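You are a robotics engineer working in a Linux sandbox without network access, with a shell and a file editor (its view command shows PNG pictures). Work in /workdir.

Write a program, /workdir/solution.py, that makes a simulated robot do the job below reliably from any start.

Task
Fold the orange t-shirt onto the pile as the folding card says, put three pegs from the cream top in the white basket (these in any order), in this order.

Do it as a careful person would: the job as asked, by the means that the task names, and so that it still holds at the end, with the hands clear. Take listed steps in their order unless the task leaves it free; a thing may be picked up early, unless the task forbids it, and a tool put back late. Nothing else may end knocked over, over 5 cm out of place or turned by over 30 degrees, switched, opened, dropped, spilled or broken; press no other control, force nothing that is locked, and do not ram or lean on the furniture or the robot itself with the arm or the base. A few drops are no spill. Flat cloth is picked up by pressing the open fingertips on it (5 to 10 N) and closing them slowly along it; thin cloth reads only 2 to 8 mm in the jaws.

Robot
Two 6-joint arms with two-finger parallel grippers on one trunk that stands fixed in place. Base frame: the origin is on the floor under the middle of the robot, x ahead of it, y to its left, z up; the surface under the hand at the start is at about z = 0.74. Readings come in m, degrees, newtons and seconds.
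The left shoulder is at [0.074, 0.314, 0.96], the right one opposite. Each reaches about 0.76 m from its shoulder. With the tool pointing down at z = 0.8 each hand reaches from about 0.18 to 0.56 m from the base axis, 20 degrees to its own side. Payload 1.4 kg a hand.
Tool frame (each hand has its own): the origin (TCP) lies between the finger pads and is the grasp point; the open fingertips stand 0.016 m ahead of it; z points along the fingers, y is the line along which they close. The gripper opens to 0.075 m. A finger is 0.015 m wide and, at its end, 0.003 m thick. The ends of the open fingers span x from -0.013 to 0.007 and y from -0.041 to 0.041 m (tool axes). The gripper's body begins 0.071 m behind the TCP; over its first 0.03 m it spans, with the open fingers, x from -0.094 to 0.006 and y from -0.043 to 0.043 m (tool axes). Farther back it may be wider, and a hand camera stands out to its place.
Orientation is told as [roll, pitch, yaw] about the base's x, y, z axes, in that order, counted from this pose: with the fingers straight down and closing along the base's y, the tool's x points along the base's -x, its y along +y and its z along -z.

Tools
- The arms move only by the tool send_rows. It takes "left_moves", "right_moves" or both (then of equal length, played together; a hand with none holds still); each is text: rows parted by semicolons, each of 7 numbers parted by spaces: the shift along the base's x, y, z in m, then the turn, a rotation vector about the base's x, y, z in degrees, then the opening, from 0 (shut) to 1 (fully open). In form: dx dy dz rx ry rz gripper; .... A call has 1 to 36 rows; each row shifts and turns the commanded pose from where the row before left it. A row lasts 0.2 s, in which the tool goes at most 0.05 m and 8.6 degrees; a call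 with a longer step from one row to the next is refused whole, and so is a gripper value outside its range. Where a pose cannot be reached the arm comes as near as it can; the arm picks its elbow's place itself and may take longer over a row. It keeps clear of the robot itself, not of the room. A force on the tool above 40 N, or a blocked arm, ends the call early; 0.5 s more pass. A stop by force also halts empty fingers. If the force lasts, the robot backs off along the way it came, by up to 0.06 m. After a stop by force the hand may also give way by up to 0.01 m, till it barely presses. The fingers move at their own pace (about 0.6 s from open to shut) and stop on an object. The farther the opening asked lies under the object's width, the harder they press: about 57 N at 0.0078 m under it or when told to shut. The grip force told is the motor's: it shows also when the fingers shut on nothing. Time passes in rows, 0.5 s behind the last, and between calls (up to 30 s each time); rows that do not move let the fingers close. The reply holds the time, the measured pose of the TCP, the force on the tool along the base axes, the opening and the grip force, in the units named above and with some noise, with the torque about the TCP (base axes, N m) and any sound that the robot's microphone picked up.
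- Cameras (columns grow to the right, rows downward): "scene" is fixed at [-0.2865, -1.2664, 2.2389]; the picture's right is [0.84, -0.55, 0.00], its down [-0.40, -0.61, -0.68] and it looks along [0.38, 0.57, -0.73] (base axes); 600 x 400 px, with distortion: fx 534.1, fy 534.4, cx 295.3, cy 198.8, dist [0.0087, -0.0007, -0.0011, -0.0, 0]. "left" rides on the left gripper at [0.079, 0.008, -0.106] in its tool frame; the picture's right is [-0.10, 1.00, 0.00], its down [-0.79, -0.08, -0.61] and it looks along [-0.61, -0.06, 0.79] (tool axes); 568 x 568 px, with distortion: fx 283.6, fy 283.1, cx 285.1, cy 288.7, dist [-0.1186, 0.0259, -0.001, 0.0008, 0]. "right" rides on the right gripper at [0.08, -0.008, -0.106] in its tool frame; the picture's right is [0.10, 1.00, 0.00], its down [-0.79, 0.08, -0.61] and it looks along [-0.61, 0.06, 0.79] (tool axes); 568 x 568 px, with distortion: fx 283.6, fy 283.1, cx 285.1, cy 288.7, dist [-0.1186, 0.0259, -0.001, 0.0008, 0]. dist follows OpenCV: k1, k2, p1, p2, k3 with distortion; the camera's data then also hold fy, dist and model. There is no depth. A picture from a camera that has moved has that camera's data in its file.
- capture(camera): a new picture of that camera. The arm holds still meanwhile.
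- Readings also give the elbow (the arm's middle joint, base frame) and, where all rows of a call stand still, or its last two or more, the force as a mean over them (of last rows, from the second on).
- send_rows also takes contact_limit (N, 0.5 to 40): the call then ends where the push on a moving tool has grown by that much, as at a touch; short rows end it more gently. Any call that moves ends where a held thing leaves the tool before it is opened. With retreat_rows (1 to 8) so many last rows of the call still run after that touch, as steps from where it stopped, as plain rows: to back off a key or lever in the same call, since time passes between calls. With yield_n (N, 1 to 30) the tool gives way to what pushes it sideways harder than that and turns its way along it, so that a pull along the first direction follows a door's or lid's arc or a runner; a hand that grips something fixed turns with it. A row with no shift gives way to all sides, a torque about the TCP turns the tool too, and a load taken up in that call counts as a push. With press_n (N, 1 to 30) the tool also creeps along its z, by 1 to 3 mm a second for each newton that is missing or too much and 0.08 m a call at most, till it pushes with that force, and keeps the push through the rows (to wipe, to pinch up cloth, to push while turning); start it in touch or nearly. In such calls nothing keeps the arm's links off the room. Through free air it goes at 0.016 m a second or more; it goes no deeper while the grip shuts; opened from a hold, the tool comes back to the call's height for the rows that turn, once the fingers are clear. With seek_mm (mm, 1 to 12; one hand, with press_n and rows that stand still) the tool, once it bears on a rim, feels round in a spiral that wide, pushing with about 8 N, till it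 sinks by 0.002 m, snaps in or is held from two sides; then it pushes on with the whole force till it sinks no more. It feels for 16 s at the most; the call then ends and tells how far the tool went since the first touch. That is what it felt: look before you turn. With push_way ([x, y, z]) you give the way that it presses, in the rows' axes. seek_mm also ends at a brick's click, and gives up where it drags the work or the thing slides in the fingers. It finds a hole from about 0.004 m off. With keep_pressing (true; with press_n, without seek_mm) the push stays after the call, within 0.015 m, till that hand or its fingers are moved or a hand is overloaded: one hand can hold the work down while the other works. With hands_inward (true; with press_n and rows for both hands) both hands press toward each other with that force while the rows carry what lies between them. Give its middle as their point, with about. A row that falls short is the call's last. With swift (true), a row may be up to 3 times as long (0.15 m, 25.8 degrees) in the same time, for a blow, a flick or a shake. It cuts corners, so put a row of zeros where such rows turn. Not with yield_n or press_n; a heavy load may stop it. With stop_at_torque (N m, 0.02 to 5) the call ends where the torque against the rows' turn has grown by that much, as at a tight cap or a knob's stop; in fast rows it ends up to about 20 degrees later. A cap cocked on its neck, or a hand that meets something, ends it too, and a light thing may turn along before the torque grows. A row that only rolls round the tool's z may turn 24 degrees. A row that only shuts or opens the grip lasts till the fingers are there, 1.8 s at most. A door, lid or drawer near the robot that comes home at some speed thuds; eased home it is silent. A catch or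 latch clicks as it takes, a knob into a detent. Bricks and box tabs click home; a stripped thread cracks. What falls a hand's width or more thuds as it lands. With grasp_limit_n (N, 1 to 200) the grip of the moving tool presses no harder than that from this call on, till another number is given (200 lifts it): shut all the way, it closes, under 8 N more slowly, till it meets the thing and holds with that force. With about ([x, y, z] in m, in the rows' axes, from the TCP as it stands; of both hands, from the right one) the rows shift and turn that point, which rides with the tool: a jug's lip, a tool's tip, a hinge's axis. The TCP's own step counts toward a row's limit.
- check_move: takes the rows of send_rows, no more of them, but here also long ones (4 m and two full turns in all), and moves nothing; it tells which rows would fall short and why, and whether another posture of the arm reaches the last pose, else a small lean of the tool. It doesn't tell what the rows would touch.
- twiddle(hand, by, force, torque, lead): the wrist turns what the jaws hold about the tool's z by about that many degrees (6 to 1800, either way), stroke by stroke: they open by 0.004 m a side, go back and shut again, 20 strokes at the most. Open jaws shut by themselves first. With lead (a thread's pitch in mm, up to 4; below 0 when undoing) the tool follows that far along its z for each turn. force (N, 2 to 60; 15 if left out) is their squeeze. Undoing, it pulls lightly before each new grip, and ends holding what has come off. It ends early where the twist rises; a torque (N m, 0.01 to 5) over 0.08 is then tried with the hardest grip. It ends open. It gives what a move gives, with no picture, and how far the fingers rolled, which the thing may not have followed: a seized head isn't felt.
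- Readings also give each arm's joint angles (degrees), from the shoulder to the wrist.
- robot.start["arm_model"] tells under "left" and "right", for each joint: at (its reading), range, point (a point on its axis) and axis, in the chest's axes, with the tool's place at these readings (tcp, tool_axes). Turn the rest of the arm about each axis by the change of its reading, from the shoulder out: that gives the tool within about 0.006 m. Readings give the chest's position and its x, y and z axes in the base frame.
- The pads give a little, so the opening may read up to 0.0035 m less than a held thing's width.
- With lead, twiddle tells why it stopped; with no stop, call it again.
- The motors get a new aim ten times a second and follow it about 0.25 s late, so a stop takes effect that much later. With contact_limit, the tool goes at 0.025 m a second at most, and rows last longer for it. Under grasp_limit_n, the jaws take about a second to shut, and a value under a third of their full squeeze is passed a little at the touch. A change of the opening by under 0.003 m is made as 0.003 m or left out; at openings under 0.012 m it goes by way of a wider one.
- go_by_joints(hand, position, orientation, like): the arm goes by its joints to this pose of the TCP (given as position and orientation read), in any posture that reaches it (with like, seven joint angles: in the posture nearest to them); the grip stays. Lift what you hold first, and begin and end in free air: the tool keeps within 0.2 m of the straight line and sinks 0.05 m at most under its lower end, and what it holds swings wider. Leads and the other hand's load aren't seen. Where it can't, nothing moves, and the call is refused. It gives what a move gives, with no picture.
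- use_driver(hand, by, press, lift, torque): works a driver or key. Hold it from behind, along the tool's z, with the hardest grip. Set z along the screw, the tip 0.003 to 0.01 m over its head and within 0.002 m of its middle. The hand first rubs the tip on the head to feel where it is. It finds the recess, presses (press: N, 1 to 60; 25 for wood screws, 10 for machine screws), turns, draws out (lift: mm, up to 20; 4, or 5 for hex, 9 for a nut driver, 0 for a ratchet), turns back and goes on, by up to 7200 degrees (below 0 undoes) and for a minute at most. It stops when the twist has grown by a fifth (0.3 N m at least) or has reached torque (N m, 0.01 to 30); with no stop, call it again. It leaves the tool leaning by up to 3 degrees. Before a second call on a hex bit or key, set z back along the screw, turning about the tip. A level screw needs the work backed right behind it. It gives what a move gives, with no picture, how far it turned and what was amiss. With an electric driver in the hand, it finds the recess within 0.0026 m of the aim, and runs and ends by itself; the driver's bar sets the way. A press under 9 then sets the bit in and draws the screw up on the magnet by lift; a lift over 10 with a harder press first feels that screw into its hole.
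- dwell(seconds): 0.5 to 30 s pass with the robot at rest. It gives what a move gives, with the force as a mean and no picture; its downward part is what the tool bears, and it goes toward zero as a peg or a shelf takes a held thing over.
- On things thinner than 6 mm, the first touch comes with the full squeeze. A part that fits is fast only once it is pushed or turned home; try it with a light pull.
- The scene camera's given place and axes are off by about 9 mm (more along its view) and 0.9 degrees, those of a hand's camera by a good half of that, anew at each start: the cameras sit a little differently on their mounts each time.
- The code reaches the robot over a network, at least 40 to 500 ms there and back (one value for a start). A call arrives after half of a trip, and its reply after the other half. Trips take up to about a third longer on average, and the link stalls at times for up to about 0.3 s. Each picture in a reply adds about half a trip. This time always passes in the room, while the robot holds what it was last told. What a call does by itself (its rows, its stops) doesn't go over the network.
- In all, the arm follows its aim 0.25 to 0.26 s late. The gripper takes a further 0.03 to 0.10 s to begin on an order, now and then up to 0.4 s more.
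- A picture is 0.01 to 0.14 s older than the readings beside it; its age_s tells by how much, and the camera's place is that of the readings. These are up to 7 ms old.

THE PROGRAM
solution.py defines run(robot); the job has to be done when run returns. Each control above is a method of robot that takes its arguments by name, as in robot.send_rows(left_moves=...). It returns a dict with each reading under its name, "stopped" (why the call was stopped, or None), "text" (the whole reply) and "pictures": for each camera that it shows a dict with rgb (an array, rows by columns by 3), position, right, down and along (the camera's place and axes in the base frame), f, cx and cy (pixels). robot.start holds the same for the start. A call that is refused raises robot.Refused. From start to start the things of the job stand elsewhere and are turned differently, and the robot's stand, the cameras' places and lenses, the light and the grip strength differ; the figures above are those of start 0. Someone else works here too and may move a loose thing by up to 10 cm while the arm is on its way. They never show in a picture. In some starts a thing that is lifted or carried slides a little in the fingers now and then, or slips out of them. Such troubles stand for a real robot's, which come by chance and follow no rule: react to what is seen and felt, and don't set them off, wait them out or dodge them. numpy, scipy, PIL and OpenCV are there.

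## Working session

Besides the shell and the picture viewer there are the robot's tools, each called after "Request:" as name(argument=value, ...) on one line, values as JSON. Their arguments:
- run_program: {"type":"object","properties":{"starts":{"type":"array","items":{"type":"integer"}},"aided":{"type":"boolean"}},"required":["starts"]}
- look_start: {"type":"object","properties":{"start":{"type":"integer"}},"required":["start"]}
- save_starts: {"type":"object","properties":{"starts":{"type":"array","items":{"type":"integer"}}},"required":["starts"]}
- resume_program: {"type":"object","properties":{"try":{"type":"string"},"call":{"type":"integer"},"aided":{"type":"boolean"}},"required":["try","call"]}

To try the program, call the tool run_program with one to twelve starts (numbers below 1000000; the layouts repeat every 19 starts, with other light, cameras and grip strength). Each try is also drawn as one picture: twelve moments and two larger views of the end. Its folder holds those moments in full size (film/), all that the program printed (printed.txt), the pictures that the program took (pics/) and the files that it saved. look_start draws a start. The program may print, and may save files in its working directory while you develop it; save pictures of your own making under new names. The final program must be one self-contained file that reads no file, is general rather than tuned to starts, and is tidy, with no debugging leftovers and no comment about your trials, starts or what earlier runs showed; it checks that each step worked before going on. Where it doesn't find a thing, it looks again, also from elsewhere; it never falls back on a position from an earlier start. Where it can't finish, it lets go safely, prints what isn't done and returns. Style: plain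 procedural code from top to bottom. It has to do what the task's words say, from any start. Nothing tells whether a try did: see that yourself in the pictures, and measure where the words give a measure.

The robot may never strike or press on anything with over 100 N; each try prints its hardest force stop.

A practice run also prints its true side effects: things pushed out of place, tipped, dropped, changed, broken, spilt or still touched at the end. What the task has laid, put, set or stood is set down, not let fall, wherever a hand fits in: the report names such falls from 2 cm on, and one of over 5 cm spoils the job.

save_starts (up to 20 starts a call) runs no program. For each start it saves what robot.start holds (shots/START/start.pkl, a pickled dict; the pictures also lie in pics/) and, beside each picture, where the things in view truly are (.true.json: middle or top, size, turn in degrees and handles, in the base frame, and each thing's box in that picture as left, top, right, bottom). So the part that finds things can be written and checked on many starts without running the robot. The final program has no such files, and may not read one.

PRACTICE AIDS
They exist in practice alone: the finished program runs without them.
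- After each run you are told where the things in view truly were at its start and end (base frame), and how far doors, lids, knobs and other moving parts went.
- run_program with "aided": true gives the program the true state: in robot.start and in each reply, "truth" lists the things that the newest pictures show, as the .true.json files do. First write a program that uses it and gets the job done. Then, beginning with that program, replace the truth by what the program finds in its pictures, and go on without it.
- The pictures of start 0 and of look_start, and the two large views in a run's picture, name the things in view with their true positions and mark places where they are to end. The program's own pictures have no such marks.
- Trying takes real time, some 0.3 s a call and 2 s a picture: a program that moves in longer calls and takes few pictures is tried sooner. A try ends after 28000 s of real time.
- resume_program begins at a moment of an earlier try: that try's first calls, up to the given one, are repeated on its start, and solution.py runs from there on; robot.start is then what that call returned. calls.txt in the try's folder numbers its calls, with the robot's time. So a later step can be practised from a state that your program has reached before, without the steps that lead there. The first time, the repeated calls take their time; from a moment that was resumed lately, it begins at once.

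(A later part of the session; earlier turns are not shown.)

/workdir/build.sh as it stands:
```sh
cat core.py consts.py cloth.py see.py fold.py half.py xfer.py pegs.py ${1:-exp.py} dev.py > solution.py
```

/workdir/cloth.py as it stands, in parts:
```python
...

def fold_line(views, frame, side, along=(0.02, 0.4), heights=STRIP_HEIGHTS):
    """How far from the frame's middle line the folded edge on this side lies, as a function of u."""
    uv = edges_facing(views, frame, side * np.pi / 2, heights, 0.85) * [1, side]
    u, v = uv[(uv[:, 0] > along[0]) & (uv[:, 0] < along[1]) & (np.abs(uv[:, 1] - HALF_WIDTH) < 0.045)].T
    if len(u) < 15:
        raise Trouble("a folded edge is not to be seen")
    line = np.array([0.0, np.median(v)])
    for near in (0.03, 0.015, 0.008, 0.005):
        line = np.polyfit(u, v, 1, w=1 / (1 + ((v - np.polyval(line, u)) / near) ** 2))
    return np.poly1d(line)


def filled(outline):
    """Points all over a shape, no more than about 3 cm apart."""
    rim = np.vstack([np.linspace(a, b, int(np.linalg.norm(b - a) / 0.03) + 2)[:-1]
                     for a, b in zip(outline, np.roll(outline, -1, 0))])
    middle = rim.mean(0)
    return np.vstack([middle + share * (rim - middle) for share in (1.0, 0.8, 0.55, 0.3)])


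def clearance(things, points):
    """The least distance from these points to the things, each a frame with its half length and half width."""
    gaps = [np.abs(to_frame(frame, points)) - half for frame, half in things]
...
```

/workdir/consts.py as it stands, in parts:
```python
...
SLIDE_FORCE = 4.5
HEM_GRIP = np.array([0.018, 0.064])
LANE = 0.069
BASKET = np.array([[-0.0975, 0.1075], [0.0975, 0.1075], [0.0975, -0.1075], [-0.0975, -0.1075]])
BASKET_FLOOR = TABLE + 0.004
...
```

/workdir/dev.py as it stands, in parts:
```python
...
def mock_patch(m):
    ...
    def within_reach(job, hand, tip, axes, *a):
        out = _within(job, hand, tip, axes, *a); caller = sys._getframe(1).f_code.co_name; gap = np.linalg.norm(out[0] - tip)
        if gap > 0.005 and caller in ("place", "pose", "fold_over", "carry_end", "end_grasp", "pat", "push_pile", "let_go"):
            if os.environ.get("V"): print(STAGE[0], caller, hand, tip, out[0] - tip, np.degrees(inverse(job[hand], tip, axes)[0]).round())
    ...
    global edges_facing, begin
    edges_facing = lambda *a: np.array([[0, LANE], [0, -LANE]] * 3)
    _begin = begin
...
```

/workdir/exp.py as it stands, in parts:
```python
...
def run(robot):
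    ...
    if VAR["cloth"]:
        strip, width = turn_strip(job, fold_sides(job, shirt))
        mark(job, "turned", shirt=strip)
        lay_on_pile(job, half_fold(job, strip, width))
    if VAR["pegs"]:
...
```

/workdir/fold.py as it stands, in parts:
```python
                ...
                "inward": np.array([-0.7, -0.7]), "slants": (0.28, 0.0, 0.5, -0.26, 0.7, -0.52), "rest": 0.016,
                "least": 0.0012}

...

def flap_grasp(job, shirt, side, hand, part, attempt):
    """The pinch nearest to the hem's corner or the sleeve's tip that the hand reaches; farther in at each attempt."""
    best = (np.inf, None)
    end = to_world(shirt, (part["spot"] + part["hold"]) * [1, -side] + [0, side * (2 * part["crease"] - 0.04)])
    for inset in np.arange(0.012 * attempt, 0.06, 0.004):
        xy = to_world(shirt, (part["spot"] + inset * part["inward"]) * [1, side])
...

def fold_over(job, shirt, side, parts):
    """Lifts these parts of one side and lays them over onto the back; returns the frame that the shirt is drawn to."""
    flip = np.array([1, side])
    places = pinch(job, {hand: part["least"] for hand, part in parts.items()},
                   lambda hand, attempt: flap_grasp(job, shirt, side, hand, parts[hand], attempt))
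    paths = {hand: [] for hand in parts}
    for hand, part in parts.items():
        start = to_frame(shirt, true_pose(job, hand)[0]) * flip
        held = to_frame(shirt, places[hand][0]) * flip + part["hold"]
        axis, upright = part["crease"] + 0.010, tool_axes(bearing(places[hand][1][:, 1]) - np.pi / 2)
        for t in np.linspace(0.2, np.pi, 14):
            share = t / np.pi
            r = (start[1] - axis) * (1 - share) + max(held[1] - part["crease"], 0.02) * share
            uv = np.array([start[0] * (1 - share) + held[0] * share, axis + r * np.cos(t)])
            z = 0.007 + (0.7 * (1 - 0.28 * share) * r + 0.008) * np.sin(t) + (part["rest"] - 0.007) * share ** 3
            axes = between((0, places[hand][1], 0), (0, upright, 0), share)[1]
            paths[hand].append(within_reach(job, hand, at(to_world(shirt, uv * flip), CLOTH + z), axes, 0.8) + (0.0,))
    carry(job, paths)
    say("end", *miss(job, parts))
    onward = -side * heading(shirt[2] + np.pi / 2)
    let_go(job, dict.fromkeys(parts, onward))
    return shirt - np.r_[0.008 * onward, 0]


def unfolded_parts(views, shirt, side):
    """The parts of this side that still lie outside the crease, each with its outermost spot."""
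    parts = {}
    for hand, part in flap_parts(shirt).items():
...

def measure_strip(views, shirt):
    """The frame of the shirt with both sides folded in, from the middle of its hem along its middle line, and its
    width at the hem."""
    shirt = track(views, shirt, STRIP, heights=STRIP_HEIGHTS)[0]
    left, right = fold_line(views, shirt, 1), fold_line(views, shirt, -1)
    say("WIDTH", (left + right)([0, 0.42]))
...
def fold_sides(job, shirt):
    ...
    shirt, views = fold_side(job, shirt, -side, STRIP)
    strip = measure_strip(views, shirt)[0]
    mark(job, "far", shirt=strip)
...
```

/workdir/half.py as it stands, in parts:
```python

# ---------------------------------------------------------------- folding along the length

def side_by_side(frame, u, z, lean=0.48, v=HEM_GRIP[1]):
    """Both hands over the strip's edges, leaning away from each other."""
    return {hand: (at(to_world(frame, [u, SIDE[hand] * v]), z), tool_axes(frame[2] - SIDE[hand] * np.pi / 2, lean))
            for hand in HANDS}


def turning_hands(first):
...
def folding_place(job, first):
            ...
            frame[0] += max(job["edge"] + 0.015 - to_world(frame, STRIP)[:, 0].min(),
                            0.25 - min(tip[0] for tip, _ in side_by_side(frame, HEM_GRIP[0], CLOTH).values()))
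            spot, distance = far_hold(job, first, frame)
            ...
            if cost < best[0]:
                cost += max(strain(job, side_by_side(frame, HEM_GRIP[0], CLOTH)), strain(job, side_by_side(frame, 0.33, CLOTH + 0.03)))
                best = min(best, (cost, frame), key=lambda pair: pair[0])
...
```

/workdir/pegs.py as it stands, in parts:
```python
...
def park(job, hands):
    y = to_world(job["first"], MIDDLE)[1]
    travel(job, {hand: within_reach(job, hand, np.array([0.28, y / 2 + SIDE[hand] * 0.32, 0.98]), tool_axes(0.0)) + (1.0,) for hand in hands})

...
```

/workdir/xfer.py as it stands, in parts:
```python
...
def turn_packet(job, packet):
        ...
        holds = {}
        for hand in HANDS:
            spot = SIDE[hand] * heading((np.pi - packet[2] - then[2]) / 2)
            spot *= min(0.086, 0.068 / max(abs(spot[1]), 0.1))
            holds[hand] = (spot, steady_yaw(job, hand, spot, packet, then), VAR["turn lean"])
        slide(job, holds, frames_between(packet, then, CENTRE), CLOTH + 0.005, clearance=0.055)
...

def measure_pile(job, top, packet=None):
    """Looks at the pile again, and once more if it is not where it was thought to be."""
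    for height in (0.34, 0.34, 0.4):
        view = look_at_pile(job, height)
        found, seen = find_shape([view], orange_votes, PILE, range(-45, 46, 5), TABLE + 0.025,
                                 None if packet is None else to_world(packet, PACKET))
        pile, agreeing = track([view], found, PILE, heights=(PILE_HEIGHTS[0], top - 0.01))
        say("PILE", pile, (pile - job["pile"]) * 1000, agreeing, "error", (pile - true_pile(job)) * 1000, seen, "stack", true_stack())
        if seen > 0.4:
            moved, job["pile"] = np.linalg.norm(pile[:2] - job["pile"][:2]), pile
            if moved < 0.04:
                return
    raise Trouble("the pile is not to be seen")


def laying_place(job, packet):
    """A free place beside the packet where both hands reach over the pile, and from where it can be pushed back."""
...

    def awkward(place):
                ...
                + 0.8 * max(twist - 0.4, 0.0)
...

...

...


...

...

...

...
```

View /workdir/v/a.png

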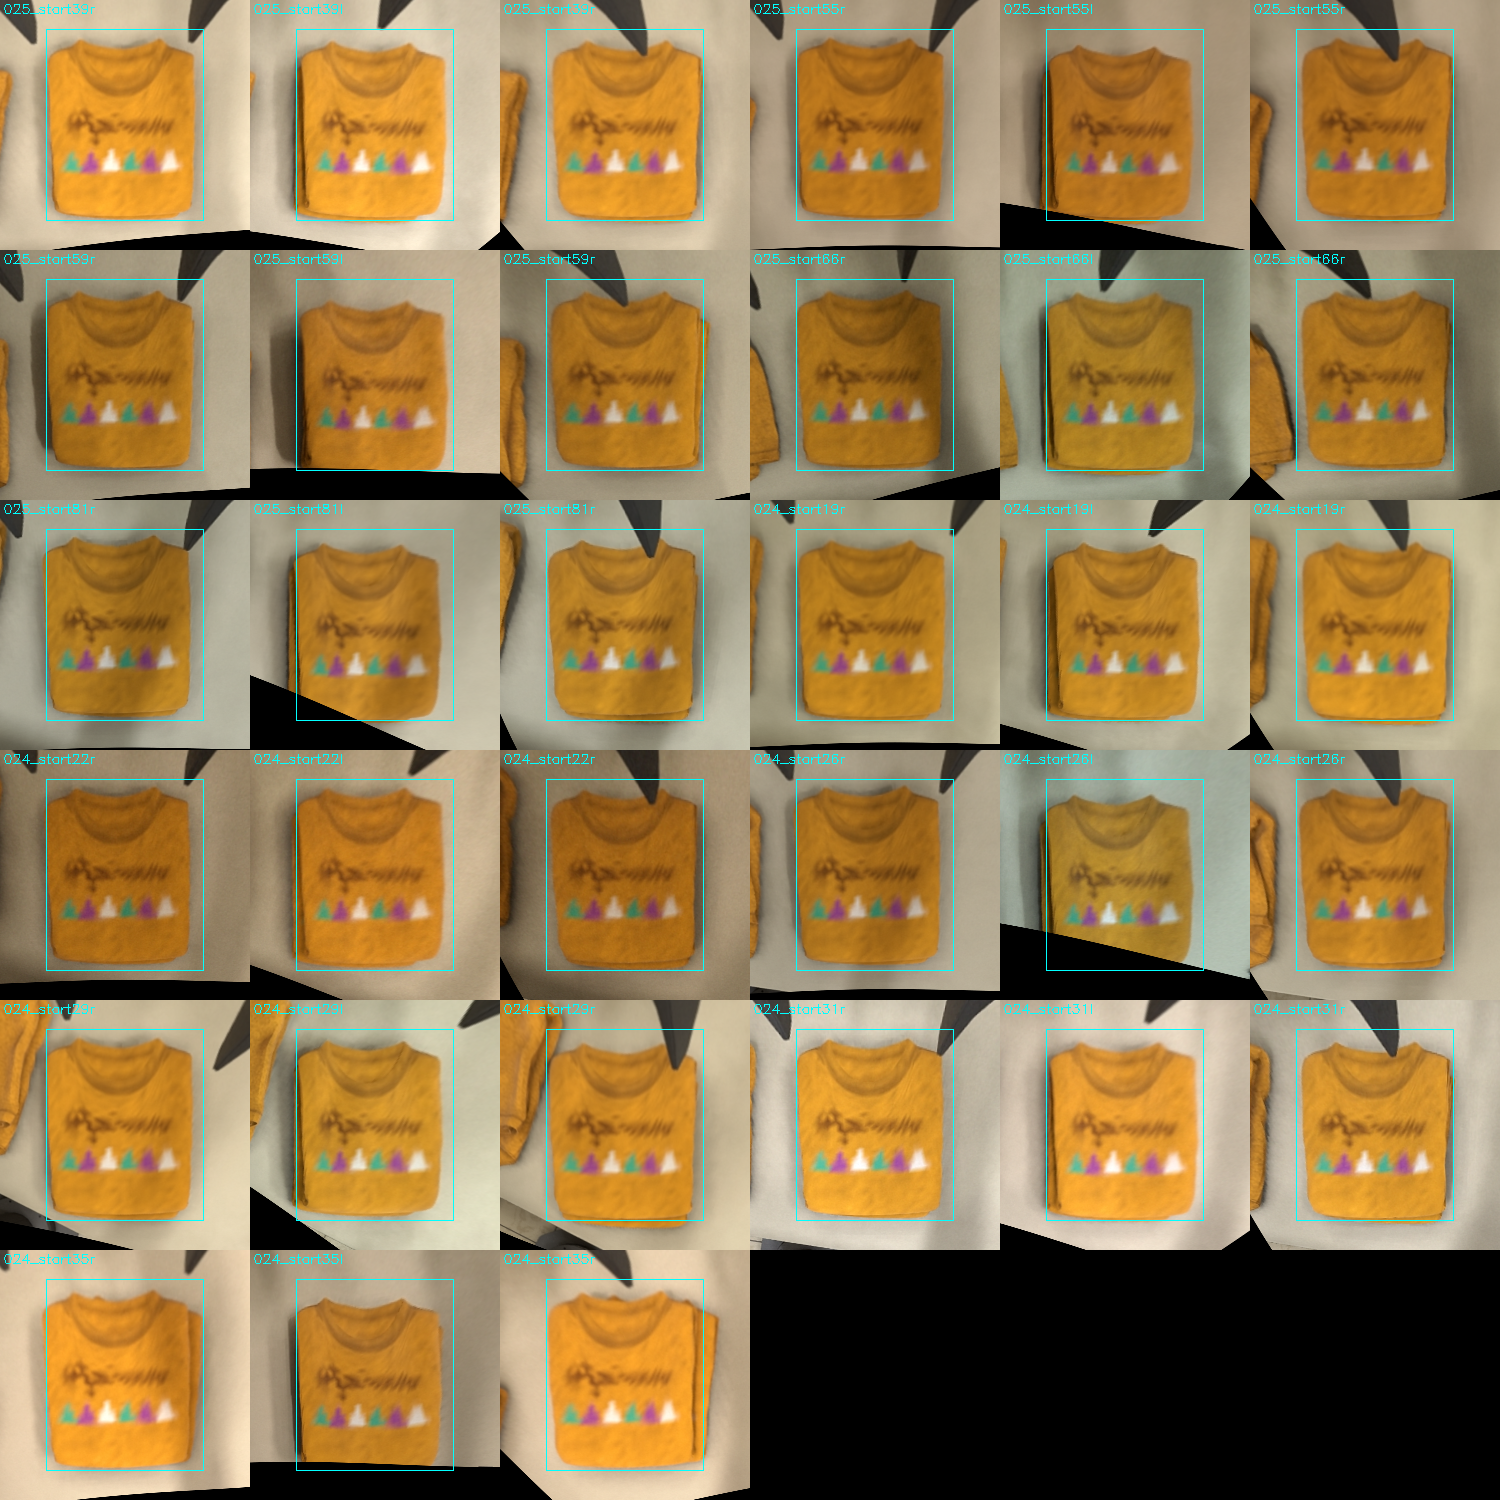

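```bash
cd /workdir && python3 - <<'EOF'
import re
def sub(f,a,b,n=1):
    s=open(f).read(); assert s.count(a)>=1,(f,a[:60]); 
    if n==1: assert s.count(a)==1,(f,a[:60],s.count(a))
    open(f,'w').write(s.replace(a,b))
def func(f,name,new):
    s=open(f).read(); m=re.search(r'^def '+name+r'\(.*?(?=^def |^# ----|^[A-Z_]+ = |\Z)',s,re.S|re.M); assert m,name
    tail=m.group(0)[len(m.group(0).rstrip('\n')):]
    open(f,'w').write(s[:m.start()]+(new.strip('\n')+tail if new else '')+s[m.end():])
open('ed.py','w').write('''import re
def sub(f,a,b,n=1):
    s=open(f).read(); assert s.count(a)>=1,(f,a[:60])
    if n==1: assert s.count(a)==1,(f,a[:60],s.count(a))
    open(f,'w').write(s.replace(a,b))
def func(f,name,new):
    s=open(f).read(); m=re.search(r'^def '+name+r'\\(.*?(?=^def |^# ----|^[A-Z_]+ = |\\Z)',s,re.S|re.M); assert m,name
    tail=m.group(0)[len(m.group(0).rstrip('\\n')):]
    open(f,'w').write(s[:m.start()]+(new.strip('\\n')+tail if new else '')+s[m.end():])
''')

func('cloth.py','pinch','''
def shut_on_cloth(job, hands):
    """Shuts the fingers slowly, and once more with all their force where the cloth has given way between them."""
    shut(job, hands, 50)
    slack = [hand for hand in hands if holding(job, [hand]) and job["reply"][hand + "_gripper_force"] < 25]
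    if slack:
        say("slack", [(job["reply"][hand + "_width"], job["reply"][hand + "_gripper_force"]) for hand in slack])
        wider = {hand: (job["reply"][hand + "_width"] + 0.004) / FULL_OPEN for hand in slack}
        job["robot"].send_rows(**{hand + "_moves": row_text([[0] * 6 + [wider[hand]]]) for hand in slack})
        shut(job, slack, 200)


def pinch(job, least, grasp, floor=CLOTH, clearance=0.04):
    """Pinches up cloth till the jaws read as wide as least asks of each hand; returns the places pressed, or None.

    grasp(hand, deeper) gives a place to press, so much deeper in the cloth than the first one. A closing hand slides
    toward the finger that bears the load, so the other finger is set lower for the next attempt.
    """
    places, empty = {}, list(least)
    tilts, deeper = {hand: np.zeros(3) for hand in least}, dict.fromkeys(least, 0.0)
    for attempt in range(4):
        for hand in empty:
            xy, axes, opening = grasp(hand, deeper[hand])
            places[hand] = (xy, turn(tilts[hand]) @ axes, opening)
        touch_down(job, {hand: places[hand] for hand in empty}, PINCH_FORCE, floor, clearance)
        before = {hand: true_pose(job, hand)[0] for hand in empty}
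        shut_on_cloth(job, empty)
        say("pinched", [job["reply"][hand + "_width"] for hand in empty], [job["reply"][hand + "_gripper_force"] for hand in empty], *miss(job, empty))
        empty = [hand for hand in empty if not holding(job, [hand], max(THINNEST, least[hand] - 0.0003 * attempt))]
        if not empty:
            return places
        for hand in empty:
            line = places[hand][1][:, 1]
            tilts[hand] += np.clip(5 * (true_pose(job, hand)[0] - before[hand]) @ line, -0.06, 0.06) * np.cross(line, UP)
            deeper[hand] += 0.004 if holding(job, [hand], THINNEST) else 0.012
        leaving = empty if attempt < 3 else list(least)
        play(job, {hand: [job[hand]["goal"] + (share * places[hand][2] / FULL_OPEN, 2.0) for share in (0.4, 0.8, 1.2)]
                   for hand in leaving})
        lift_off(job, leaving, clearance)
    return None
''')
func('cloth.py','ahead','''
def shifted(frame, u, v=0.0):
    return np.r_[to_world(frame, [u, v]), frame[2]]
''')
func('cloth.py','fold_line','''
def fold_line(views, frame, side, along=(0.02, 0.4), heights=STRIP_HEIGHTS):
    """How far from the frame's middle line the folded edge on this side lies, as a function of u."""
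    uv = edges_facing(views, frame, side * np.pi / 2, heights, 0.85) * [1, side]
    u, v = uv[(uv[:, 0] > along[0]) & (uv[:, 0] < along[1]) & (np.abs(uv[:, 1] - HALF_WIDTH) < 0.045)].T
    say("  line", side, along, len(u))
    if len(u) < 8:
        return np.poly1d([HALF_WIDTH])
    line = np.array([0.0, np.median(v)])
    if np.ptp(u) > 0.5 * np.ptp(along):
        for near in (0.03, 0.015, 0.008, 0.005):
            line = np.polyfit(u, v, 1, w=1 / (1 + ((v - np.polyval(line, u)) / near) ** 2))
    return np.poly1d(line)


def centred(views, frame, along, heights=STRIP_HEIGHTS):
    """The frame moved onto the line midway between the folded edges along this stretch, and the width there."""
    left, right = (fold_line(views, frame, side, along, heights) for side in (1, -1))
    middle = (left - right) / 2
    say("WIDTH", (left + right)(along), middle(along))
    return np.r_[to_world(frame, [0, middle(0)]), frame[2] + np.arctan(middle(1) - middle(0))], (left + right)(np.mean(along))
''')

sub('consts.py','HEM_GRIP = np.array([0.018, 0.064])\nLANE = 0.069\n','THINNEST = 0.0012\nLANE = 0.06\n')

sub('fold.py','"least": 0.0012}','"least": THINNEST}')
sub('fold.py','def flap_grasp(job, shirt, side, hand, part, attempt):\n    """The pinch nearest to the hem\'s corner or the sleeve\'s tip that the hand reaches; farther in at each attempt."""',
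 'def flap_grasp(job, shirt, side, hand, part, deeper):\n    """The pinch nearest to the hem\'s corner or the sleeve\'s tip, and at least so deep, that the hand reaches."""')
sub('fold.py','np.arange(0.012 * attempt, 0.06, 0.004)','np.arange(deeper, 0.06, 0.004)')
func('fold.py','fold_over','''
def fold_over(job, shirt, side, parts):
    """Lifts these parts of one side and lays them over onto the back; returns the frame that the shirt is drawn to."""
    places = pinch(job, {hand: part["least"] for hand, part in parts.items()},
                   lambda hand, deeper: flap_grasp(job, shirt, side, hand, parts[hand], deeper))
    if places is None:
        return shirt
    flip, onward = np.array([1, side]), -side * heading(shirt[2] + np.pi / 2)
    paths, strokes = {hand: [] for hand in parts}, {}
    for hand, part in parts.items():
        start, spot = (to_frame(shirt, point) * flip for point in (true_pose(job, hand)[0], places[hand][0]))
        held, axis = spot + part["hold"], part["crease"] + 0.010
        upright = tool_axes(bearing(places[hand][1][:, 1]) - np.pi / 2)
        for t in np.linspace(0.2, np.pi, 14):
            share = t / np.pi
            r = (start[1] - axis) * (1 - share) + max(held[1] - part["crease"], 0.02) * share
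            uv = np.array([start[0] * (1 - share) + held[0] * share, axis + r * np.cos(t)])
            z = 0.007 + (0.7 * (1 - 0.28 * share) * r + 0.008) * np.sin(t) + (part["rest"] - 0.007) * share ** 3
            axes = between((0, places[hand][1], 0), (0, upright, 0), share)[1]
            paths[hand].append(within_reach(job, hand, at(to_world(shirt, uv * flip), CLOTH + z), axes, 0.8) + (0.0,))
        strokes[hand] = onward * min(1 + 30 * (part["spot"][1] - spot[1]), 1.6)
    carry(job, paths)
    say("end", *miss(job, parts))
    trim(job, [hand for hand in parts if shortfall(job, hand)[2] < 0], 0.8 * UP)
    let_go(job, strokes)
    return shirt - np.r_[0.008 * onward, 0]
''')
func('fold.py','measure_strip','''
def measure_strip(views, shirt):
    """The frame of the shirt with both sides folded in, from the middle of its hem along its middle line."""
    return centred(views, track(views, shirt, STRIP, heights=STRIP_HEIGHTS)[0], (0.02, 0.4))[0]
''')
sub('fold.py','strip = measure_strip(views, shirt)[0]','strip = measure_strip(views, shirt)')

func('half.py','side_by_side','''
def side_by_side(frame, u, z, v=LANE, further=0.0):
    """Both hands over the cloth's edges, leaning away from each other so far that the arms keep clear, or further."""
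    lean = 0.46 + 9 * max(0.059 - v, 0.0) + further
    return {hand: (at(to_world(frame, [u, SIDE[hand] * v]), z), tool_axes(frame[2] - SIDE[hand] * np.pi / 2, lean))
            for hand in HANDS}
''')
sub('half.py','HEM_GRIP[0], CLOTH).values()','0.018, CLOTH).values()')
sub('half.py','side_by_side(frame, HEM_GRIP[0], CLOTH))','side_by_side(frame, 0.018, CLOTH))')
func('half.py','turn_strip','''
def look_at_strip(job, strip):
    views = overview(job, to_world(strip, [0.12, 0]))
    return measure_strip(views, find_near(job, views, strip, STRIP, STRIP_HEIGHTS[1])), views


def turn_strip(job, strip):
    """Slides the strip round till its hem is toward the robot; returns its frame and the pictures that show it."""
    goal = folding_place(job, strip)
    near, far = turning_hands(strip)
    spots = ((near, [0.055, -SIDE[near] * 0.04], 0.5), (far, far_hold(job, strip, goal)[0], 0.15))
    stage("turned")
    for _ in range(3):
        slide(job, {hand: (spot, steady_yaw(job, hand, spot, strip, goal), lean) for hand, spot, lean in spots},
              turning(strip, goal), CLOTH + 0.002)
        strip, views = look_at_strip(job, goal)
        say("TURNED", (strip - goal) * 1000)
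        if np.linalg.norm(strip[:2] - goal[:2]) < 0.045 and abs(wrap(strip[2] - goal[2])) < 0.2:
            mark(job, "turned", shirt=strip)
            return strip, views
    raise Trouble("the t-shirt does not turn round")
''')
func('half.py','end_grasp','''
def end_grasp(job, hand, frame, edge, lane, opening, roll):
    """A pinch with one finger just off the cloth's near end and the other on it, leaning no more than the reach asks."""
    poses = [side_by_side(frame, edge + opening / 2 - 0.005, CLOTH, lane, further)[hand] for further in np.arange(0, 0.3, 0.04)]
    poses = [(tip, rolled(axes, heading(frame[2]), roll)) for tip, axes in poses]
    tip, axes = within_reach(job, hand, *max(poses, key=lambda pose: min(inverse(job[hand], *pose)[1], 0.07)))
    return tip[:2], axes, opening


def pinch_end(job, views, frame, end, least):
    """Pinches all layers at both corners of the near end, which lies about at the frame's origin.

    Returns the frame between the hands, how far that lies left of the cloth's middle line, and half the distance between
    the hands; or None.
    """
    middle, width = centred(views, frame, (0.0, 0.1), end["heights"])
    frame = np.r_[to_world(middle, [0.03, 0]) - 0.03 * heading(frame[2]), frame[2]]
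    lane = np.clip(width / 2 - VAR["inset"], 0.055, 0.063)
    uv = edges_facing(views, frame, np.pi, (TABLE + 0.004, TABLE + 0.008), 0.5)
    seen = {hand: uv[(np.abs(uv - [0, SIDE[hand] * (lane + 0.005)]) < [0.04, 0.011]).all(1), 0] for hand in HANDS}
    edges = {hand: np.median(u) if len(u) else 0.0 for hand, u in seen.items()}
    say("END", lane, {hand: np.percentile(u, [10, 50, 90]) * 1000 for hand, u in seen.items() if len(u)})
    places = pinch(job, dict.fromkeys(HANDS, least),
                   lambda hand, deeper: end_grasp(job, hand, frame, edges[hand], max(lane - deeper / 2, 0.052),
                                                  min(end["opening"] + deeper, 0.066), end["roll"]),
                   end["heights"][0] - 0.003, end["clearance"])
    if places is None:
        return None
    left, right = (to_frame(frame, places[hand][0])[1] for hand in HANDS)
    u = np.mean([to_frame(frame, true_pose(job, hand)[0])[0] for hand in HANDS])
    return shifted(frame, u, (left + right) / 2), (left + right) / 2, (left - right) / 2
''')
func('half.py','held_at','')
func('half.py','carry_end','''
def within_roll(job, hand, tip, axes):
    """The axes turned about the fingers as far as the wrist's range asks."""
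    q, (least, most) = inverse(job[hand], tip, axes)[0], job[hand]["range"][5]
    return turn((np.clip(q[5], least + 0.09, most - 0.09) - q[5]) * true_forward(job[hand], q)[3][5]) @ axes


def carry_end(job, way):
    """Both hands carry the end that they hold through these (frame, z, half the distance between the hands)."""
    paths = {hand: [] for hand in HANDS}
    for i, (frame, z, v) in enumerate(way, 1):
        for hand, (tip, axes) in side_by_side(frame, 0.0, z, v).items():
            axes = between(job[hand]["goal"] + (0,), (tip, axes, 0), min(i / 4, 1))[1]
            paths[hand].append(within_reach(job, hand, tip, within_roll(job, hand, tip, axes), 0.7) + (0.0,))
    if not (carry(job, paths) and holding(job, HANDS)):
        raise Trouble("the hands could not carry the t-shirt's end")
''')
func('half.py','arch','''
def arch(first, last, top, bottom, v, power):
    """A way for carry_end that leads from one frame to the other and falls ever more steeply."""
    return [(first + share * (last - first), bottom + (top - bottom) * (1 - share ** power), v)
            for share in np.sin(np.linspace(0, 1.2, 15)[1:]) / np.sin(1.2)]
''')
func('half.py','half_fold','''
def half_fold(job, strip, views):
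    """Lifts the hem, which draws the collar nearer, and lays it over the shoulders; returns the packet's frame."""
    held = pinch_end(job, views, strip, HEM_END, 0.0025)
    if held is None:
        strip, views = look_at_strip(job, strip)
        held = pinch_end(job, views, strip, HEM_END, 0.0018)
    if held is None:
        raise Trouble("the fingers do not get hold of the hem")
    (hem, aside, v), height = held, 0.18
    carry_end(job, [(hem, CLOTH + z, v + 0.02 * z) for z in np.linspace(0.014, height, 8)])
    views = [look(job, hand) for hand in HANDS]
    keep(*views, tag="up")
    collar = np.minimum(STRIP[:, 0], np.roll(STRIP[:, 0], -1)) > 0.4
    drawn = track(views, shifted(strip, 0.064 - height), STRIP, collar, STRIP_HEIGHTS)[0]
    drawn = centred(views, drawn, (0.31, 0.42))[0]
    say("NECK", to_frame(strip, to_world(drawn, NECK)), drawn[2] - strip[2])
    carry_end(job, arch(hem, shifted(drawn, NECK[0] - VAR["short"], aside), CLOTH + height, CLOTH + 0.017, v + 0.004, 2.5))
    say("half end", *miss(job, HANDS))
    trim(job, [hand for hand in HANDS if shortfall(job, hand)[2] < 0], VAR["half trim"] * UP)
    let_go(job, {hand: heading(drawn[2] + SIDE[hand] * VAR["fan"]) for hand in HANDS})
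    return shifted(drawn, NECK[0] - 0.08)
''')
sub('half.py','''# ---------------------------------------------------------------- folding along the length

''','''# ---------------------------------------------------------------- folding along the length

# How the strip's hem and the packet's open end are pinched.
HEM_END = {"heights": STRIP_HEIGHTS, "opening": 0.044, "roll": 0.06, "floor": CLOTH, "clearance": 0.04}
OPEN_END = {"heights": PACKET_HEIGHTS, "opening": 0.052, "roll": 0.11, "floor": CLOTH + 0.002, "clearance": 0.055}


''')
sub('half.py','end["heights"][0] - 0.003, end["clearance"]','end["floor"], end["clearance"]')

sub('xfer.py','VAR["turn lean"]','0.32')
func('xfer.py','measure_pile','''
def measure_pile(job, top, packet=None):
    """Looks at the pile again, and once more if it is not where it was thought to be; returns the picture."""
    for height in (0.34, 0.34, 0.4):
        view = look_at_pile(job, height)
        found, seen = find_shape([view], orange_votes, PILE, range(-45, 46, 5), TABLE + 0.025,
                                 None if packet is None else to_world(packet, PACKET))
        pile, agreeing = track([view], found, PILE, heights=(PILE_HEIGHTS[0], top - 0.01))
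        say("PILE", pile, (pile - job["pile"]) * 1000, agreeing, "error", (pile - true_pile(job)) * 1000, seen, "stack", true_stack())
        if seen > 0.4:
            moved, job["pile"] = np.linalg.norm(pile[:2] - job["pile"][:2]), pile
            if moved < 0.04:
                return view
    raise Trouble("the pile is not to be seen")


def next_push(pile, home):
    """The length and the swing of the first of the arcs that take the pile home, and how poorly these arcs serve.

    Pushed by its left side, the pile only goes straight away from the fingers, so it has to be steered.
    """
    distance, slant = np.linalg.norm(home[:2] - pile[:2]), wrap(bearing(home[:2] - pile[:2]) - pile[2] + np.pi / 2)
    count = int(distance / 0.14) + 1
    shares, most = (np.arange(count, 0, -1) - 0.5) / count, 2.2 * distance / count
    slope = np.vstack([shares * distance / 0.008, np.ones(count) / 0.12, np.eye(count) / 0.25])
    wanted = np.r_[slant * distance / 0.008, (home[2] - pile[2]) / 0.12, np.zeros(count)]
    swings = np.clip(np.linalg.lstsq(slope, wanted, rcond=None)[0], -most, most)
    return distance / count * np.cos(slant - shares @ swings), swings[0], np.linalg.norm(slope @ swings - wanted)
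''')
func('xfer.py','laying_place','''
def laying_place(job, packet):
    """A free place beside the packet where both hands reach over the pile, and from where it can be pushed back."""
    home, things, points = job["pile"], things_on_table(job)[1:], filled(PILE)

    def awkward(place):
        twist = place[2] - bearing(to_world(place, [-0.13, -0.15]) - job["right"]["base"])
        return (0.3 * np.linalg.norm(place[:2] - home[:2]) + 0.2 * abs(place[2] - home[2]) + 0.12 * next_push(place, home)[2] ** 2
                + 0.8 * max(twist - 0.4, 0.0)
                + 6 * max(np.linalg.norm(to_world(place, [0.12, LANE]) - job["left"]["base"]) - 0.6, 0.0)
                + 3 * max(0.25 - to_world(place, PILE)[:, 0].min(), 0.0))

    def crowded(place):
        return (crowding(job, [(packet, PACKET[1] + 0.02)], to_world(place, points))
                + max(crowding(job, things, to_world(home + share * (place - home), points)) for share in (0.2, 0.4, 0.7, 1.0)))

    place = cheapest([np.array([x, y, home[2] + swing]) for x in np.arange(0.35, 0.51, 0.015) for y in np.arange(-0.36, -0.05, 0.01)
                      for swing in np.arange(-0.075, 0.46, 0.075)], awkward, crowded)
    say("laying place", place, place - home, "left reach", round(np.linalg.norm(to_world(place, [0.12, LANE]) - job["left"]["base"]), 3), "plan", np.array(next_push(place, home)), "strain", round(strain(job, side_by_side(place, 0.11, PILE_TOP + 0.02)), 2))
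    return place
''')
sub('xfer.py','''        measure_pile(job, PILE_TOP, packet)
        if np.linalg.norm(job["pile"][:2] - goal[:2]) < 0.03:
            break
    views = overview(job, job["pile"][:2])
''','''        view = measure_pile(job, PILE_TOP, packet)
        if np.linalg.norm(job["pile"][:2] - goal[:2]) < 0.03:
            break
    views = [view] + overview(job, job["pile"][:2])
''')
sub('xfer.py',''', [(track([view], job["pile"], PILE, heights=PILE_HEIGHTS)[0] - true_pile(job)) * 1000 for view in views])''',')')
func('xfer.py','open_end','''
def take_packet(job, packet):
    """Pinches the packet by the corners of its open end, which is toward the robot; returns what pinch_end does."""
    stage("end")
    for least in (0.0049, 0.0041):
        packet, views = measure_packet(job, packet)
        mark(job, "end", shirt=packet)
        held = pinch_end(job, views, shifted(packet, 0.1) - [0, 0, np.pi], dict(OPEN_END, **VAR["open end"]), least)
        if held is not None:
            return held
    raise Trouble("the fingers do not get hold of the folded t-shirt")
''')
func('xfer.py','turn_over','''
def turn_over(job, packet):
    """Lifts the packet by its open end and lays it on the pile, fold first, so that its print comes up."""
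    first, aside, v = take_packet(job, packet)
    near, far = shifted(job["pile"], -0.1145 - VAR["behind"], aside), shifted(job["pile"], VAR["landing"], aside)
    high, top, taut = PILE_TOP + 0.205, PILE_TOP + 0.16, v + 0.003
    carry_end(job, [(shifted(first, 0.3 * z), CLOTH + z, min(v + 0.03 * z, taut)) for z in np.linspace(0.016, high - CLOTH, 11)])
    say("hanging", [job["reply"][hand + "_width"] for hand in HANDS], [job["reply"][hand + "_gripper_force"] for hand in HANDS])
    snap(job, "hanging", "right", "left")
    carry_end(job, [(step, high, taut) for step in frames_between(shifted(first, 0.3 * (high - CLOTH)), near, CENTRE)[1:]]
              + [(near, z, taut) for z in np.linspace(high, top, 4)])
    say("over", *miss(job, HANDS))
    carry_end(job, arch(near, far, top, PILE_TOP + VAR["rest"], taut, 1.8))
    say("landed", *miss(job, HANDS), true_on_pile())
    let_go(job, {hand: VAR["stroke"] * heading(far[2] + SIDE[hand] * VAR["flip fan"]) for hand in HANDS}, 0.33)
''')
func('xfer.py','push_pile','''
def push_pile(job, length, swing):
    """Pushes the pile along this arc with the open fingertips low against its left side."""
    hand, pile = "right", job["pile"]
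    frames = [np.r_[pile[:2] + share * length * heading(pile[2] - np.pi / 2 + share * swing / 2), pile[2] + share * swing]
              for share in np.linspace(0, 1, int(length / 0.02) + 3)]
    spot = np.array([np.clip(-0.022 * swing / length, -0.05, 0.05), PILE[1, 1] + 0.004])
    stations = ([(pile, 0.03, 0.09), (pile, 0.03, 0.0)] + [(frame, 0.0, 0.0) for frame in frames]
                + [(frames[-1], 0.025, 0.003), (frames[-1], 0.03, 0.09)])
    ways = [[(at(to_world(frame, spot + [0, off]), TABLE + low + z), tool_axes(frame[2] + yaw, lean)) for frame, off, z in stations]
            for yaw, lean, low in ((np.pi / 2, -0.3, 0.014), (-np.pi / 2, 0.66, 0.019))]
    poses = min(ways, key=lambda poses: max(strain(job, {hand: pose}) for pose in (poses[1], poses[-3])))
    say("push", np.array([length, swing]), [[round(float(strain(job, {hand: pose})), 2) for pose in (poses[1], poses[-3])] for poses in ways])
    poses = [within_reach(job, hand, *pose) + (1.0,) for pose in poses]
    travel(job, {hand: poses[0]})
    move(job, (0.025, {hand: poses[1]}))
    trim(job, [hand])
    for part in np.array_split(np.arange(1, len(poses) - 2), 2):
        carry(job, {hand: [poses[i] for i in part]})
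        say("pushed", *miss(job, [hand]))
        trim(job, [hand], 0.7 * UP)
    move(job, (0.02, {hand: poses[-2]}), (FAST, {hand: poses[-1]}))
    job["pile"] = frames[-1]
''')
func('xfer.py','push_home','''
def push_home(job, home):
    """Pushes the pile back to where it stood, a stretch at a time; tells whether it is there."""
    stage("home")
    known = job["pile"]
    measure_pile(job, PILE_TOP + 0.022)
    skew = np.array([0, 0, np.clip(job["pile"][2] - known[2], -0.15, 0.15)])
    for _ in range(7):
        job["pile"] = job["pile"] - skew
        length, swing, _ = next_push(job["pile"], home)
        if length < 0.012:
            break
        push_pile(job, length, swing)
        measure_pile(job, PILE_TOP + 0.022)
    say("HOME", (job["pile"] - home) * 1000, "true", (true_pile(job) - job["true home"]) * 1000, true_on_pile())
    mark(job, "home", pile=job["pile"])
    return np.linalg.norm(job["pile"][:2] - home[:2]) < 0.045 and abs(job["pile"][2] - home[2]) < 0.45


def check_laid(job):
    """Makes sure that the shirt lies on the pile with its print up, and says so if it does not lie square."""
    view = look_at_pile(job)
    points = grid(job["pile"], (-0.18, 0.18), (-0.16, 0.16), 0.004)
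    uv = to_frame(job["pile"], points[sample(view, orange_mask(view), points, PILE_TOP) > 0])
    outside = (np.abs(uv) > PILE[1] + 0.02).any(1).sum()
    patches = print_patches(view, job["pile"], PILE_TOP + 0.018)
    mark(job, "patted", pile=job["pile"])
    say("SQUARE", len(patches), outside, "true", true_on_pile(), "pile", (true_pile(job) - job["pile"]) * 1000)
    if len(patches) < 3:
        raise Trouble("the t-shirt does not lie on the pile with its print up")
    if outside > 20:
        print("Not done well: a part of the t-shirt sticks out from the pile.")
''')
func('xfer.py','lay_on_pile','''
def free_hands(job):
    for hand in HANDS:
        put_down(job, hand, TABLE)


def lay_on_pile(job, packet):
    """Draws the pile near, turns the packet over onto it, pats it flat and pushes the pile back."""
    stage("pile")
    measure_pile(job, PILE_TOP, packet)
    home = job["pile"]
    job["true home"] = true_pile(job)  # dev
    try:
        draw_pile(job, packet)
        turn_over(job, packet)
        park(job, ["left"])
        stage("done")  # dev
        look_at_pile(job)  # dev
        mark(job, "done", pile=job["pile"])
        say("DONE", true_on_pile())
        pat(job, "right", job["pile"], [[0, -0.05], [0, 0], [0, 0.05], [-0.075, 0.045], [-0.075, -0.045], [0.07, -0.045], [0.07, 0.045]],
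            PILE_TOP + 0.002)
        stage("patted")
        check_laid(job)
    except Trouble:
        free_hands(job)
        park(job, ["left"])
        raise
    finally:
        if not push_home(job, home):
            print("Not done: the pile is not back in its place.")
''')
open('exp.py','w').write('''

BASE = {"short": 0.03, "fan": 0.25, "inset": 0.031, "half trim": 0.6, "open end": {}, "behind": 0.028, "landing": 0.066, "rest": 0.016,
        "stroke": 1.1, "flip fan": 0.1, "cloth": True, "pegs": True}
VARIANTS = {}


def run(robot):
    job = begin(robot)
    VAR.update(BASE, **VARIANTS.get(start_number(), {}))
    say("variant", VAR)
    steps = ["the t-shirt is not folded onto the pile", "the pegs are not in the basket"]
    try:
        shirt = survey(job)
        job["true0"] = truth_frame(truth("orange t-shirt"))  # dev
        stage("around")
        find_things(job, shirt)
        mark(job, "survey", shirt=shirt)
        if VAR["cloth"]:  # dev
            strip, views = turn_strip(job, fold_sides(job, shirt))
            lay_on_pile(job, turn_packet(job, half_fold(job, strip, views)))
        steps.pop(0)
        if VAR["pegs"]:  # dev
            gather_pegs(job)
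    except (Trouble, robot.Refused) as trouble:
        print(f"Not done: {' and '.join(steps)}, as {trouble}.")
        say("TROUBLE", traceback.format_exc()[-900:])
        free_hands(job)
    park(job, HANDS)
''')
sub('pegs.py','''                for hand in HANDS:
                    put_down(job, hand, TABLE)
''','''                free_hands(job)
''')
sub('pegs.py','''    y = to_world(job["first"], MIDDLE)[1]
    travel(job, {hand: within_reach(job, hand, np.array([0.28''','''    y = to_world(job["first"], MIDDLE)[1] if "first" in job else 0.0
    travel(job, {hand: within_reach(job, hand, np.array([0.28''')
sub('dev.py','np.array([[0, LANE], [0, -LANE]] * 3)','np.array([[0, LANE], [0, -LANE]] * 3)')
EOF
grep -n "ahead(" cloth.py fold.py half.py xfer.py pegs.py see.py; grep -n "HEM_GRIP" *.py | grep -v "^solution"; sh build.sh; (G='laying|push |HOME' python3 mock.py 0 1 2 3 4 5 6 7 8 9 > /tmp/m1.txt 2>&1 &  G='laying|push |HOME' python3 mock.py 10 11 12 13 14 15 16 17 18 > /tmp/m2.txt 2>&1; wait); cat /tmp/m1.txt /tmp/m2.txt | cut -c1-260
```

```text
laying place [ 0.38   -0.19    0.1151] [-0.017  0.313  0.15 ] left reach 0.6 plan [ 0.1045 -0.0351  0.3403] strain 0.14
push [ 0.1045 -0.0351] [[0.0, 0.0], [inf, inf]]
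push [ 0.1046 -0.0453] [[0.0, 0.0], [inf, 0.0]]
push [ 0.1046 -0.0556] [[0.0, 0.0], [0.0, 0.0]]
HOME [-0.1022 -0.0007 14.0168] true [0. 0. 0.] 0
laying place [ 0.41   -0.17    0.1707] [-0.033  0.423  0.45 ] left reach 0.602 plan [0.1061 0.023  1.1759] strain 0.14
push [0.1061 0.023 ] [[0.0, 0.0], [inf, inf]]
push [ 0.1063 -0.0572] [[0.0, 0.0], [inf, 0.0]]
push [ 0.1069 -0.1371] [[0.0, 0.0], [0.0, 0.0]]
push [ 0.1077 -0.2184] [[0.0, 0.0], [0.0, 0.0]]
HOME [-0.8237  0.0907 60.3534] true [0. 0. 0.] 0
laying place [ 0.41 -0.27  0.15] [-0.04  0.41  0.15] left reach 0.674 plan [ 0.1373 -0.0243  0.3573] strain 0.38
push [ 0.1373 -0.0243] [[0.0, 0.0], [inf, 0.0]]
push [ 0.1374 -0.0443] [[0.0, 0.0], [0.0, 0.0]]
push [ 0.1375 -0.0643] [[0.0, 4.4], [0.0, 0.0]]
HOME [-0.1506 -0.0074 17.1454] true [0. 0. 0.] 0
laying place [ 0.35   -0.19    0.0995] [-0.026  0.198 -0.075] left reach 0.581 plan [0.0998 0.0298 0.2022] strain 0.06
push [0.0998 0.0298] [[0.0, 0.0], [inf, inf]]
push [0.0999 0.0362] [[0.0, 0.0], [inf, 0.0]]
HOME [ 0.0653  0.0097 -9.0743] true [0. 0. 0.] 0
laying place [ 0.395 -0.16   0.075] [-0.004  0.224  0.075] left reach 0.596 plan [ 0.112  -0.0696  0.292 ] strain 0.14
push [ 0.112  -0.0696] [[0.0, 0.0], [inf, inf]]
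push [ 0.1121 -0.0099] [[0.0, 0.0], [inf, 0.0]]
HOME [ 0.5448  0.0002 -4.5769] true [0. 0. 0.] 0
laying place [ 0.395 -0.24   0.225] [-0.055  0.38   0.225] left reach 0.632 plan [ 0.128  -0.0393  0.5303] strain 0.22
push [ 0.128  -0.0393] [[0.0, 0.0], [inf, 0.0]]
push [ 0.1282 -0.0666] [[0.0, 0.0], [0.0, 0.0]]
push [ 0.1284 -0.0941] [[0.0, 0.0], [0.0, 0.0]]
HOME [-0.2239 -0.0161 24.9236] true [0. 0. 0.] 0
laying place [ 0.485  -0.16    0.1009] [0.019 0.297 0.45 ] left reach 0.664 plan [ 0.0992 -0.0826  1.0543] strain 0.42
push [ 0.0992 -0.0826] [[0.26, 0.04], [inf, inf]]
push [ 0.0998 -0.1331] [[0.14, 0.0], [inf, inf]]
push [ 0.1004 -0.1852] [[0.08, 0.02], [inf, 0.02]]
HOME [-0.5583  0.1175 49.1098] true [0. 0. 0.] 0
laying place [ 0.485  -0.28    0.1745] [-0.071  0.303  0.   ] left reach 0.731 plan [0.1037 0.0717 0.4159] strain 1.06
push [0.1037 0.0717] [[0.0, 0.0], [inf, 0.0]]
push [0.1038 0.0069] [[0.0, 0.0], [0.0, 0.0]]
push [ 0.1038 -0.0578] [[0.0, 0.0], [0.0, 0.0]]
HOME [-0.6234 -0.1422 20.7924] true [0. 0. 0.] 0
laying place [ 0.35   -0.17    0.1693] [-0.03   0.176 -0.075] left reach 0.558 plan [ 0.0893 -0.0157  0.3601] strain 0.0
push [ 0.0893 -0.0157] [[0.0, 0.0], [inf, inf]]
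push [0.0893 0.0661] [[0.0, 0.0], [inf, 0.0]]
HOME [  0.9217   0.1741 -24.641 ] true [0. 0. 0.] 0
laying place [ 0.395  -0.18    0.1377] [-0.036  0.466  0.225] left reach 0.602 plan [ 0.1168 -0.0037  0.5306] strain 0.12
push [ 0.1168 -0.0037] [[0.0, 0.0], [inf, inf]]
push [ 0.1169 -0.0344] [[0.0, 0.0], [inf, 0.0]]
push [ 0.1171 -0.0651] [[0.0, 0.0], [0.0, 0.0]]
push [ 0.1173 -0.096 ] [[0.0, 0.0], [0.0, 0.0]]
HOME [-0.275   0.0037 25.7505] true [0. 0. 0.] 0
Not done well: a part of the t-shirt sticks out from the pile.
start 0 t 330.0 cpu 33 {'turned.arms': -26, 'end.arms': -26, 'pegs.table': 2} SHORT {}
Not done well: a part of the t-shirt sticks out from the pile.
start 1 t 353.5 cpu 38 {'turned.arms': -26, 'end.arms': -26, 'pegs.table': 2} SHORT {('near', 'fold_over', 'left'): 6}
Not done well: a part of the t-shirt sticks out from the pile.
start 2 t 350.8 cpu 47 {'turned.arms': -29, 'end.arms': -26, 'pegs.table': -13} SHORT {('near', 'fold_over', 'left'): 6, ('turned', 'carry_end', 'left'): 12}
Not done well: a part of the t-shirt sticks out from the pile.
start 3 t 325.0 cpu 29 {'turned.arms': -26, 'end.arms': -26, 'pegs.table': 3} SHORT {('near', 'fold_over', 'right'): 12}
Not done well: a part of the t-shirt sticks out from the pile.
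start 4 t 323.5 cpu 37 {'turned.arms': -26, 'end.arms': -26, 'pegs.white ba': 4} SHORT {}
Not done well: a part of the t-shirt sticks out from the pile.
start 5 t 353.0 cpu 56 {'turned.arms': -49, 'end.arms': -26, 'pegs.table': -12} SHORT {('near', 'fold_over', 'right'): 6, ('turned', 'carry_end', 'left'): 8}
Not done well: a part of the t-shirt sticks out from the pile.
start 6 t 334.7 cpu 28 {'turned.arms': -26, 'end.arms': -26} SHORT {}
Not done well: a part of the t-shirt sticks out from the pile.
start 7 t 337.0 cpu 35 {'turned.arms': -26, 'round0.white ba': -3, 'end.arms': -26} SHORT {}
Not done well: a part of the t-shirt sticks out from the pile.
start 8 t 315.4 cpu 24 {'turned.arms': -26, 'end.arms': -26, 'pegs.folding ': -3} SHORT {('near', 'fold_over', 'right'): 12}
Not done well: a part of the t-shirt sticks out from the pile.
start 9 t 362.5 cpu 40 {'turned.arms': -53, 'end.arms': -26, 'home.arms': 2, 'pegs.table': 2} SHORT {('turned', 'carry_end', 'left'): 10}
laying place [ 0.38   -0.2     0.3788] [-0.086  0.411 -0.075] left reach 0.572 plan [ 0.14   -0.2485  1.572 ] strain 0.0
push [ 0.14   -0.2485] [[0.0, 0.0], [inf, 0.0]]
push [ 0.0934 -0.0255] [[0.0, 0.0], [0.0, 0.0]]
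push [0.0935 0.0879] [[0.0, 0.0], [0.0, 0.0]]
push [0.0939 0.2013] [[0.0, 8.97], [0.0, 0.0]]
HOME [  1.2118   0.366  -59.7688] true [0. 0. 0.] 0
laying place [ 0.47  -0.12   0.183] [-0.003  0.186  0.375] left reach 0.618 plan [ 0.093  -0.1663  1.0044] strain 0.24
push [ 0.093  -0.1663] [[0.34, 0.16], [inf, inf]]
push [ 0.0937 -0.169 ] [[0.24, 0.08], [inf, inf]]
HOME [-0.0721  0.0049 39.6971] true [0. 0. 0.] 0
laying place [ 0.44   -0.15    0.2651] [-0.055  0.4    0.3  ] left reach 0.6 plan [ 0.1346 -0.0787  0.6726] strain 0.12
push [ 0.1346 -0.0787] [[0.02, 0.0], [inf, 0.0]]
push [ 0.135  -0.0912] [[0.0, 0.0], [0.0, 0.0]]
push [ 0.1353 -0.1044] [[0.0, 0.0], [0.0, 0.0]]
HOME [-0.1092 -0.0047 25.7174] true [0. 0. 0.] 0
laying place [ 0.44   -0.2     0.1726] [-0.034  0.347  0.225] left reach 0.644 plan [ 0.1162 -0.0313  0.5475] strain 0.3
push [ 0.1162 -0.0313] [[0.0, 0.0], [inf, 0.0]]
push [ 0.1164 -0.0659] [[0.0, 0.0], [0.0, 0.0]]
push [ 0.1166 -0.1006] [[0.0, 0.0], [0.0, 0.0]]
HOME [-0.3106 -0.0078 27.2435] true [0. 0. 0.] 0
laying place [ 0.44   -0.23    0.2443] [-0.115  0.375  0.   ] left reach 0.654 plan [0.1307 0.0695 0.4006] strain 0.3
push [0.1307 0.0695] [[0.0, 0.0], [inf, 0.0]]
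push [0.1308 0.0067] [[0.0, 0.0], [0.0, 0.0]]
push [ 0.1308 -0.0561] [[0.0, 8.0], [0.0, 0.0]]
HOME [-0.4711 -0.1419 20.1634] true [0. 0. 0.] 0
laying place [ 0.38   -0.26    0.1745] [-0.071  0.371  0.   ] left reach 0.643 plan [0.1259 0.019  0.1095] strain 0.26
push [0.1259 0.019 ] [[0.0, 0.0], [inf, 0.0]]
push [0.1259 0.0018] [[0.0, 0.0], [0.0, 0.0]]
push [ 0.1259 -0.0153] [[0.0, 6.28], [0.0, 0.0]]
HOME [-0.137  -0.026   5.5046] true [0. 0. 0.] 0
laying place [ 0.5   -0.17   0.066] [0.018 0.336 0.45 ] left reach 0.686 plan [ 0.1122 -0.0234  1.205 ] strain 0.52
push [ 0.1122 -0.0234] [[0.26, 0.0], [inf, inf]]
push [ 0.1126 -0.1276] [[0.1, 0.0], [inf, 0.0]]
push [ 0.1135 -0.2326] [[0.1, 0.12], [0.12, 0.12]]
HOME [-0.9859  0.2012 66.4261] true [0. 0. 0.] 0
laying place [ 0.485  -0.21    0.1307] [-0.014  0.317  0.375] left reach 0.69 plan [ 0.1058 -0.003   1.0612] strain 0.52
push [ 0.1058 -0.003 ] [[0.04, 0.0], [inf, 0.0]]
push [ 0.1061 -0.1049] [[0.0, 0.0], [0.0, 0.0]]
push [ 0.1066 -0.2071] [[0.0, 0.06], [0.0, 0.06]]
HOME [-1.0166  0.0823 59.9615] true [0. 0. 0.] 0
laying place [ 0.41   -0.15    0.1675] [-0.043  0.426  0.15 ] left reach 0.59 plan [ 0.107  -0.0311  0.2929] strain 0.1
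push [ 0.107  -0.0311] [[0.0, 0.0], [inf, inf]]
push [ 0.1071 -0.0338] [[0.0, 0.0], [inf, 0.0]]
push [ 0.1072 -0.0365] [[0.0, 0.0], [0.0, 0.0]]
push [ 0.1072 -0.0393] [[0.0, 0.0], [0.0, 0.0]]
HOME [-0.0269 -0.0013  9.3737] true [0. 0. 0.] 0
Not done well: a part of the t-shirt sticks out from the pile.
start 10 t 360.6 cpu 37 {'turned.arms': -26, 'end.arms': -27, 'pegs.table': -3} SHORT {('near', 'fold_over', 'left'): 6}
Not done well: a part of the t-shirt sticks out from the pile.
start 11 t 317.6 cpu 28 {'turned.arms': -26, 'end.arms': -26, 'pegs.white ba': -11} SHORT {}
Not done well: a part of the t-shirt sticks out from the pile.
start 12 t 343.2 cpu 47 {'turned.arms': -26, 'end.arms': -26, 'pegs.table': -8} SHORT {}
Not done well: a part of the t-shirt sticks out from the pile.
start 13 t 340.2 cpu 31 {'turned.arms': -26, 'end.arms': -26} SHORT {}
Not done well: a part of the t-shirt sticks out from the pile.
start 14 t 335.5 cpu 34 {'far.white ba': 3, 'turned.arms': -26, 'end.arms': -26} SHORT {}
Not done well: a part of the t-shirt sticks out from the pile.
start 15 t 330.4 cpu 36 {'turned.arms': -53, 'end.arms': -26} SHORT {('turned', 'carry_end', 'left'): 10, ('end', 'carry_end', 'right'): 40}
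Not done well: a part of the t-shirt sticks out from the pile.
start 16 t 347.4 cpu 30 {'turned.arms': -26, 'end.arms': -26} SHORT {}
Not done well: a part of the t-shirt sticks out from the pile.
start 17 t 331.1 cpu 25 {'turned.arms': -26, 'end.arms': -26} SHORT {}
Not done well: a part of the t-shirt sticks out from the pile.
start 18 t 346.5 cpu 36 {'turned.arms': -26, 'end.arms': -26, 'pegs.table': 2} SHORT {}
```

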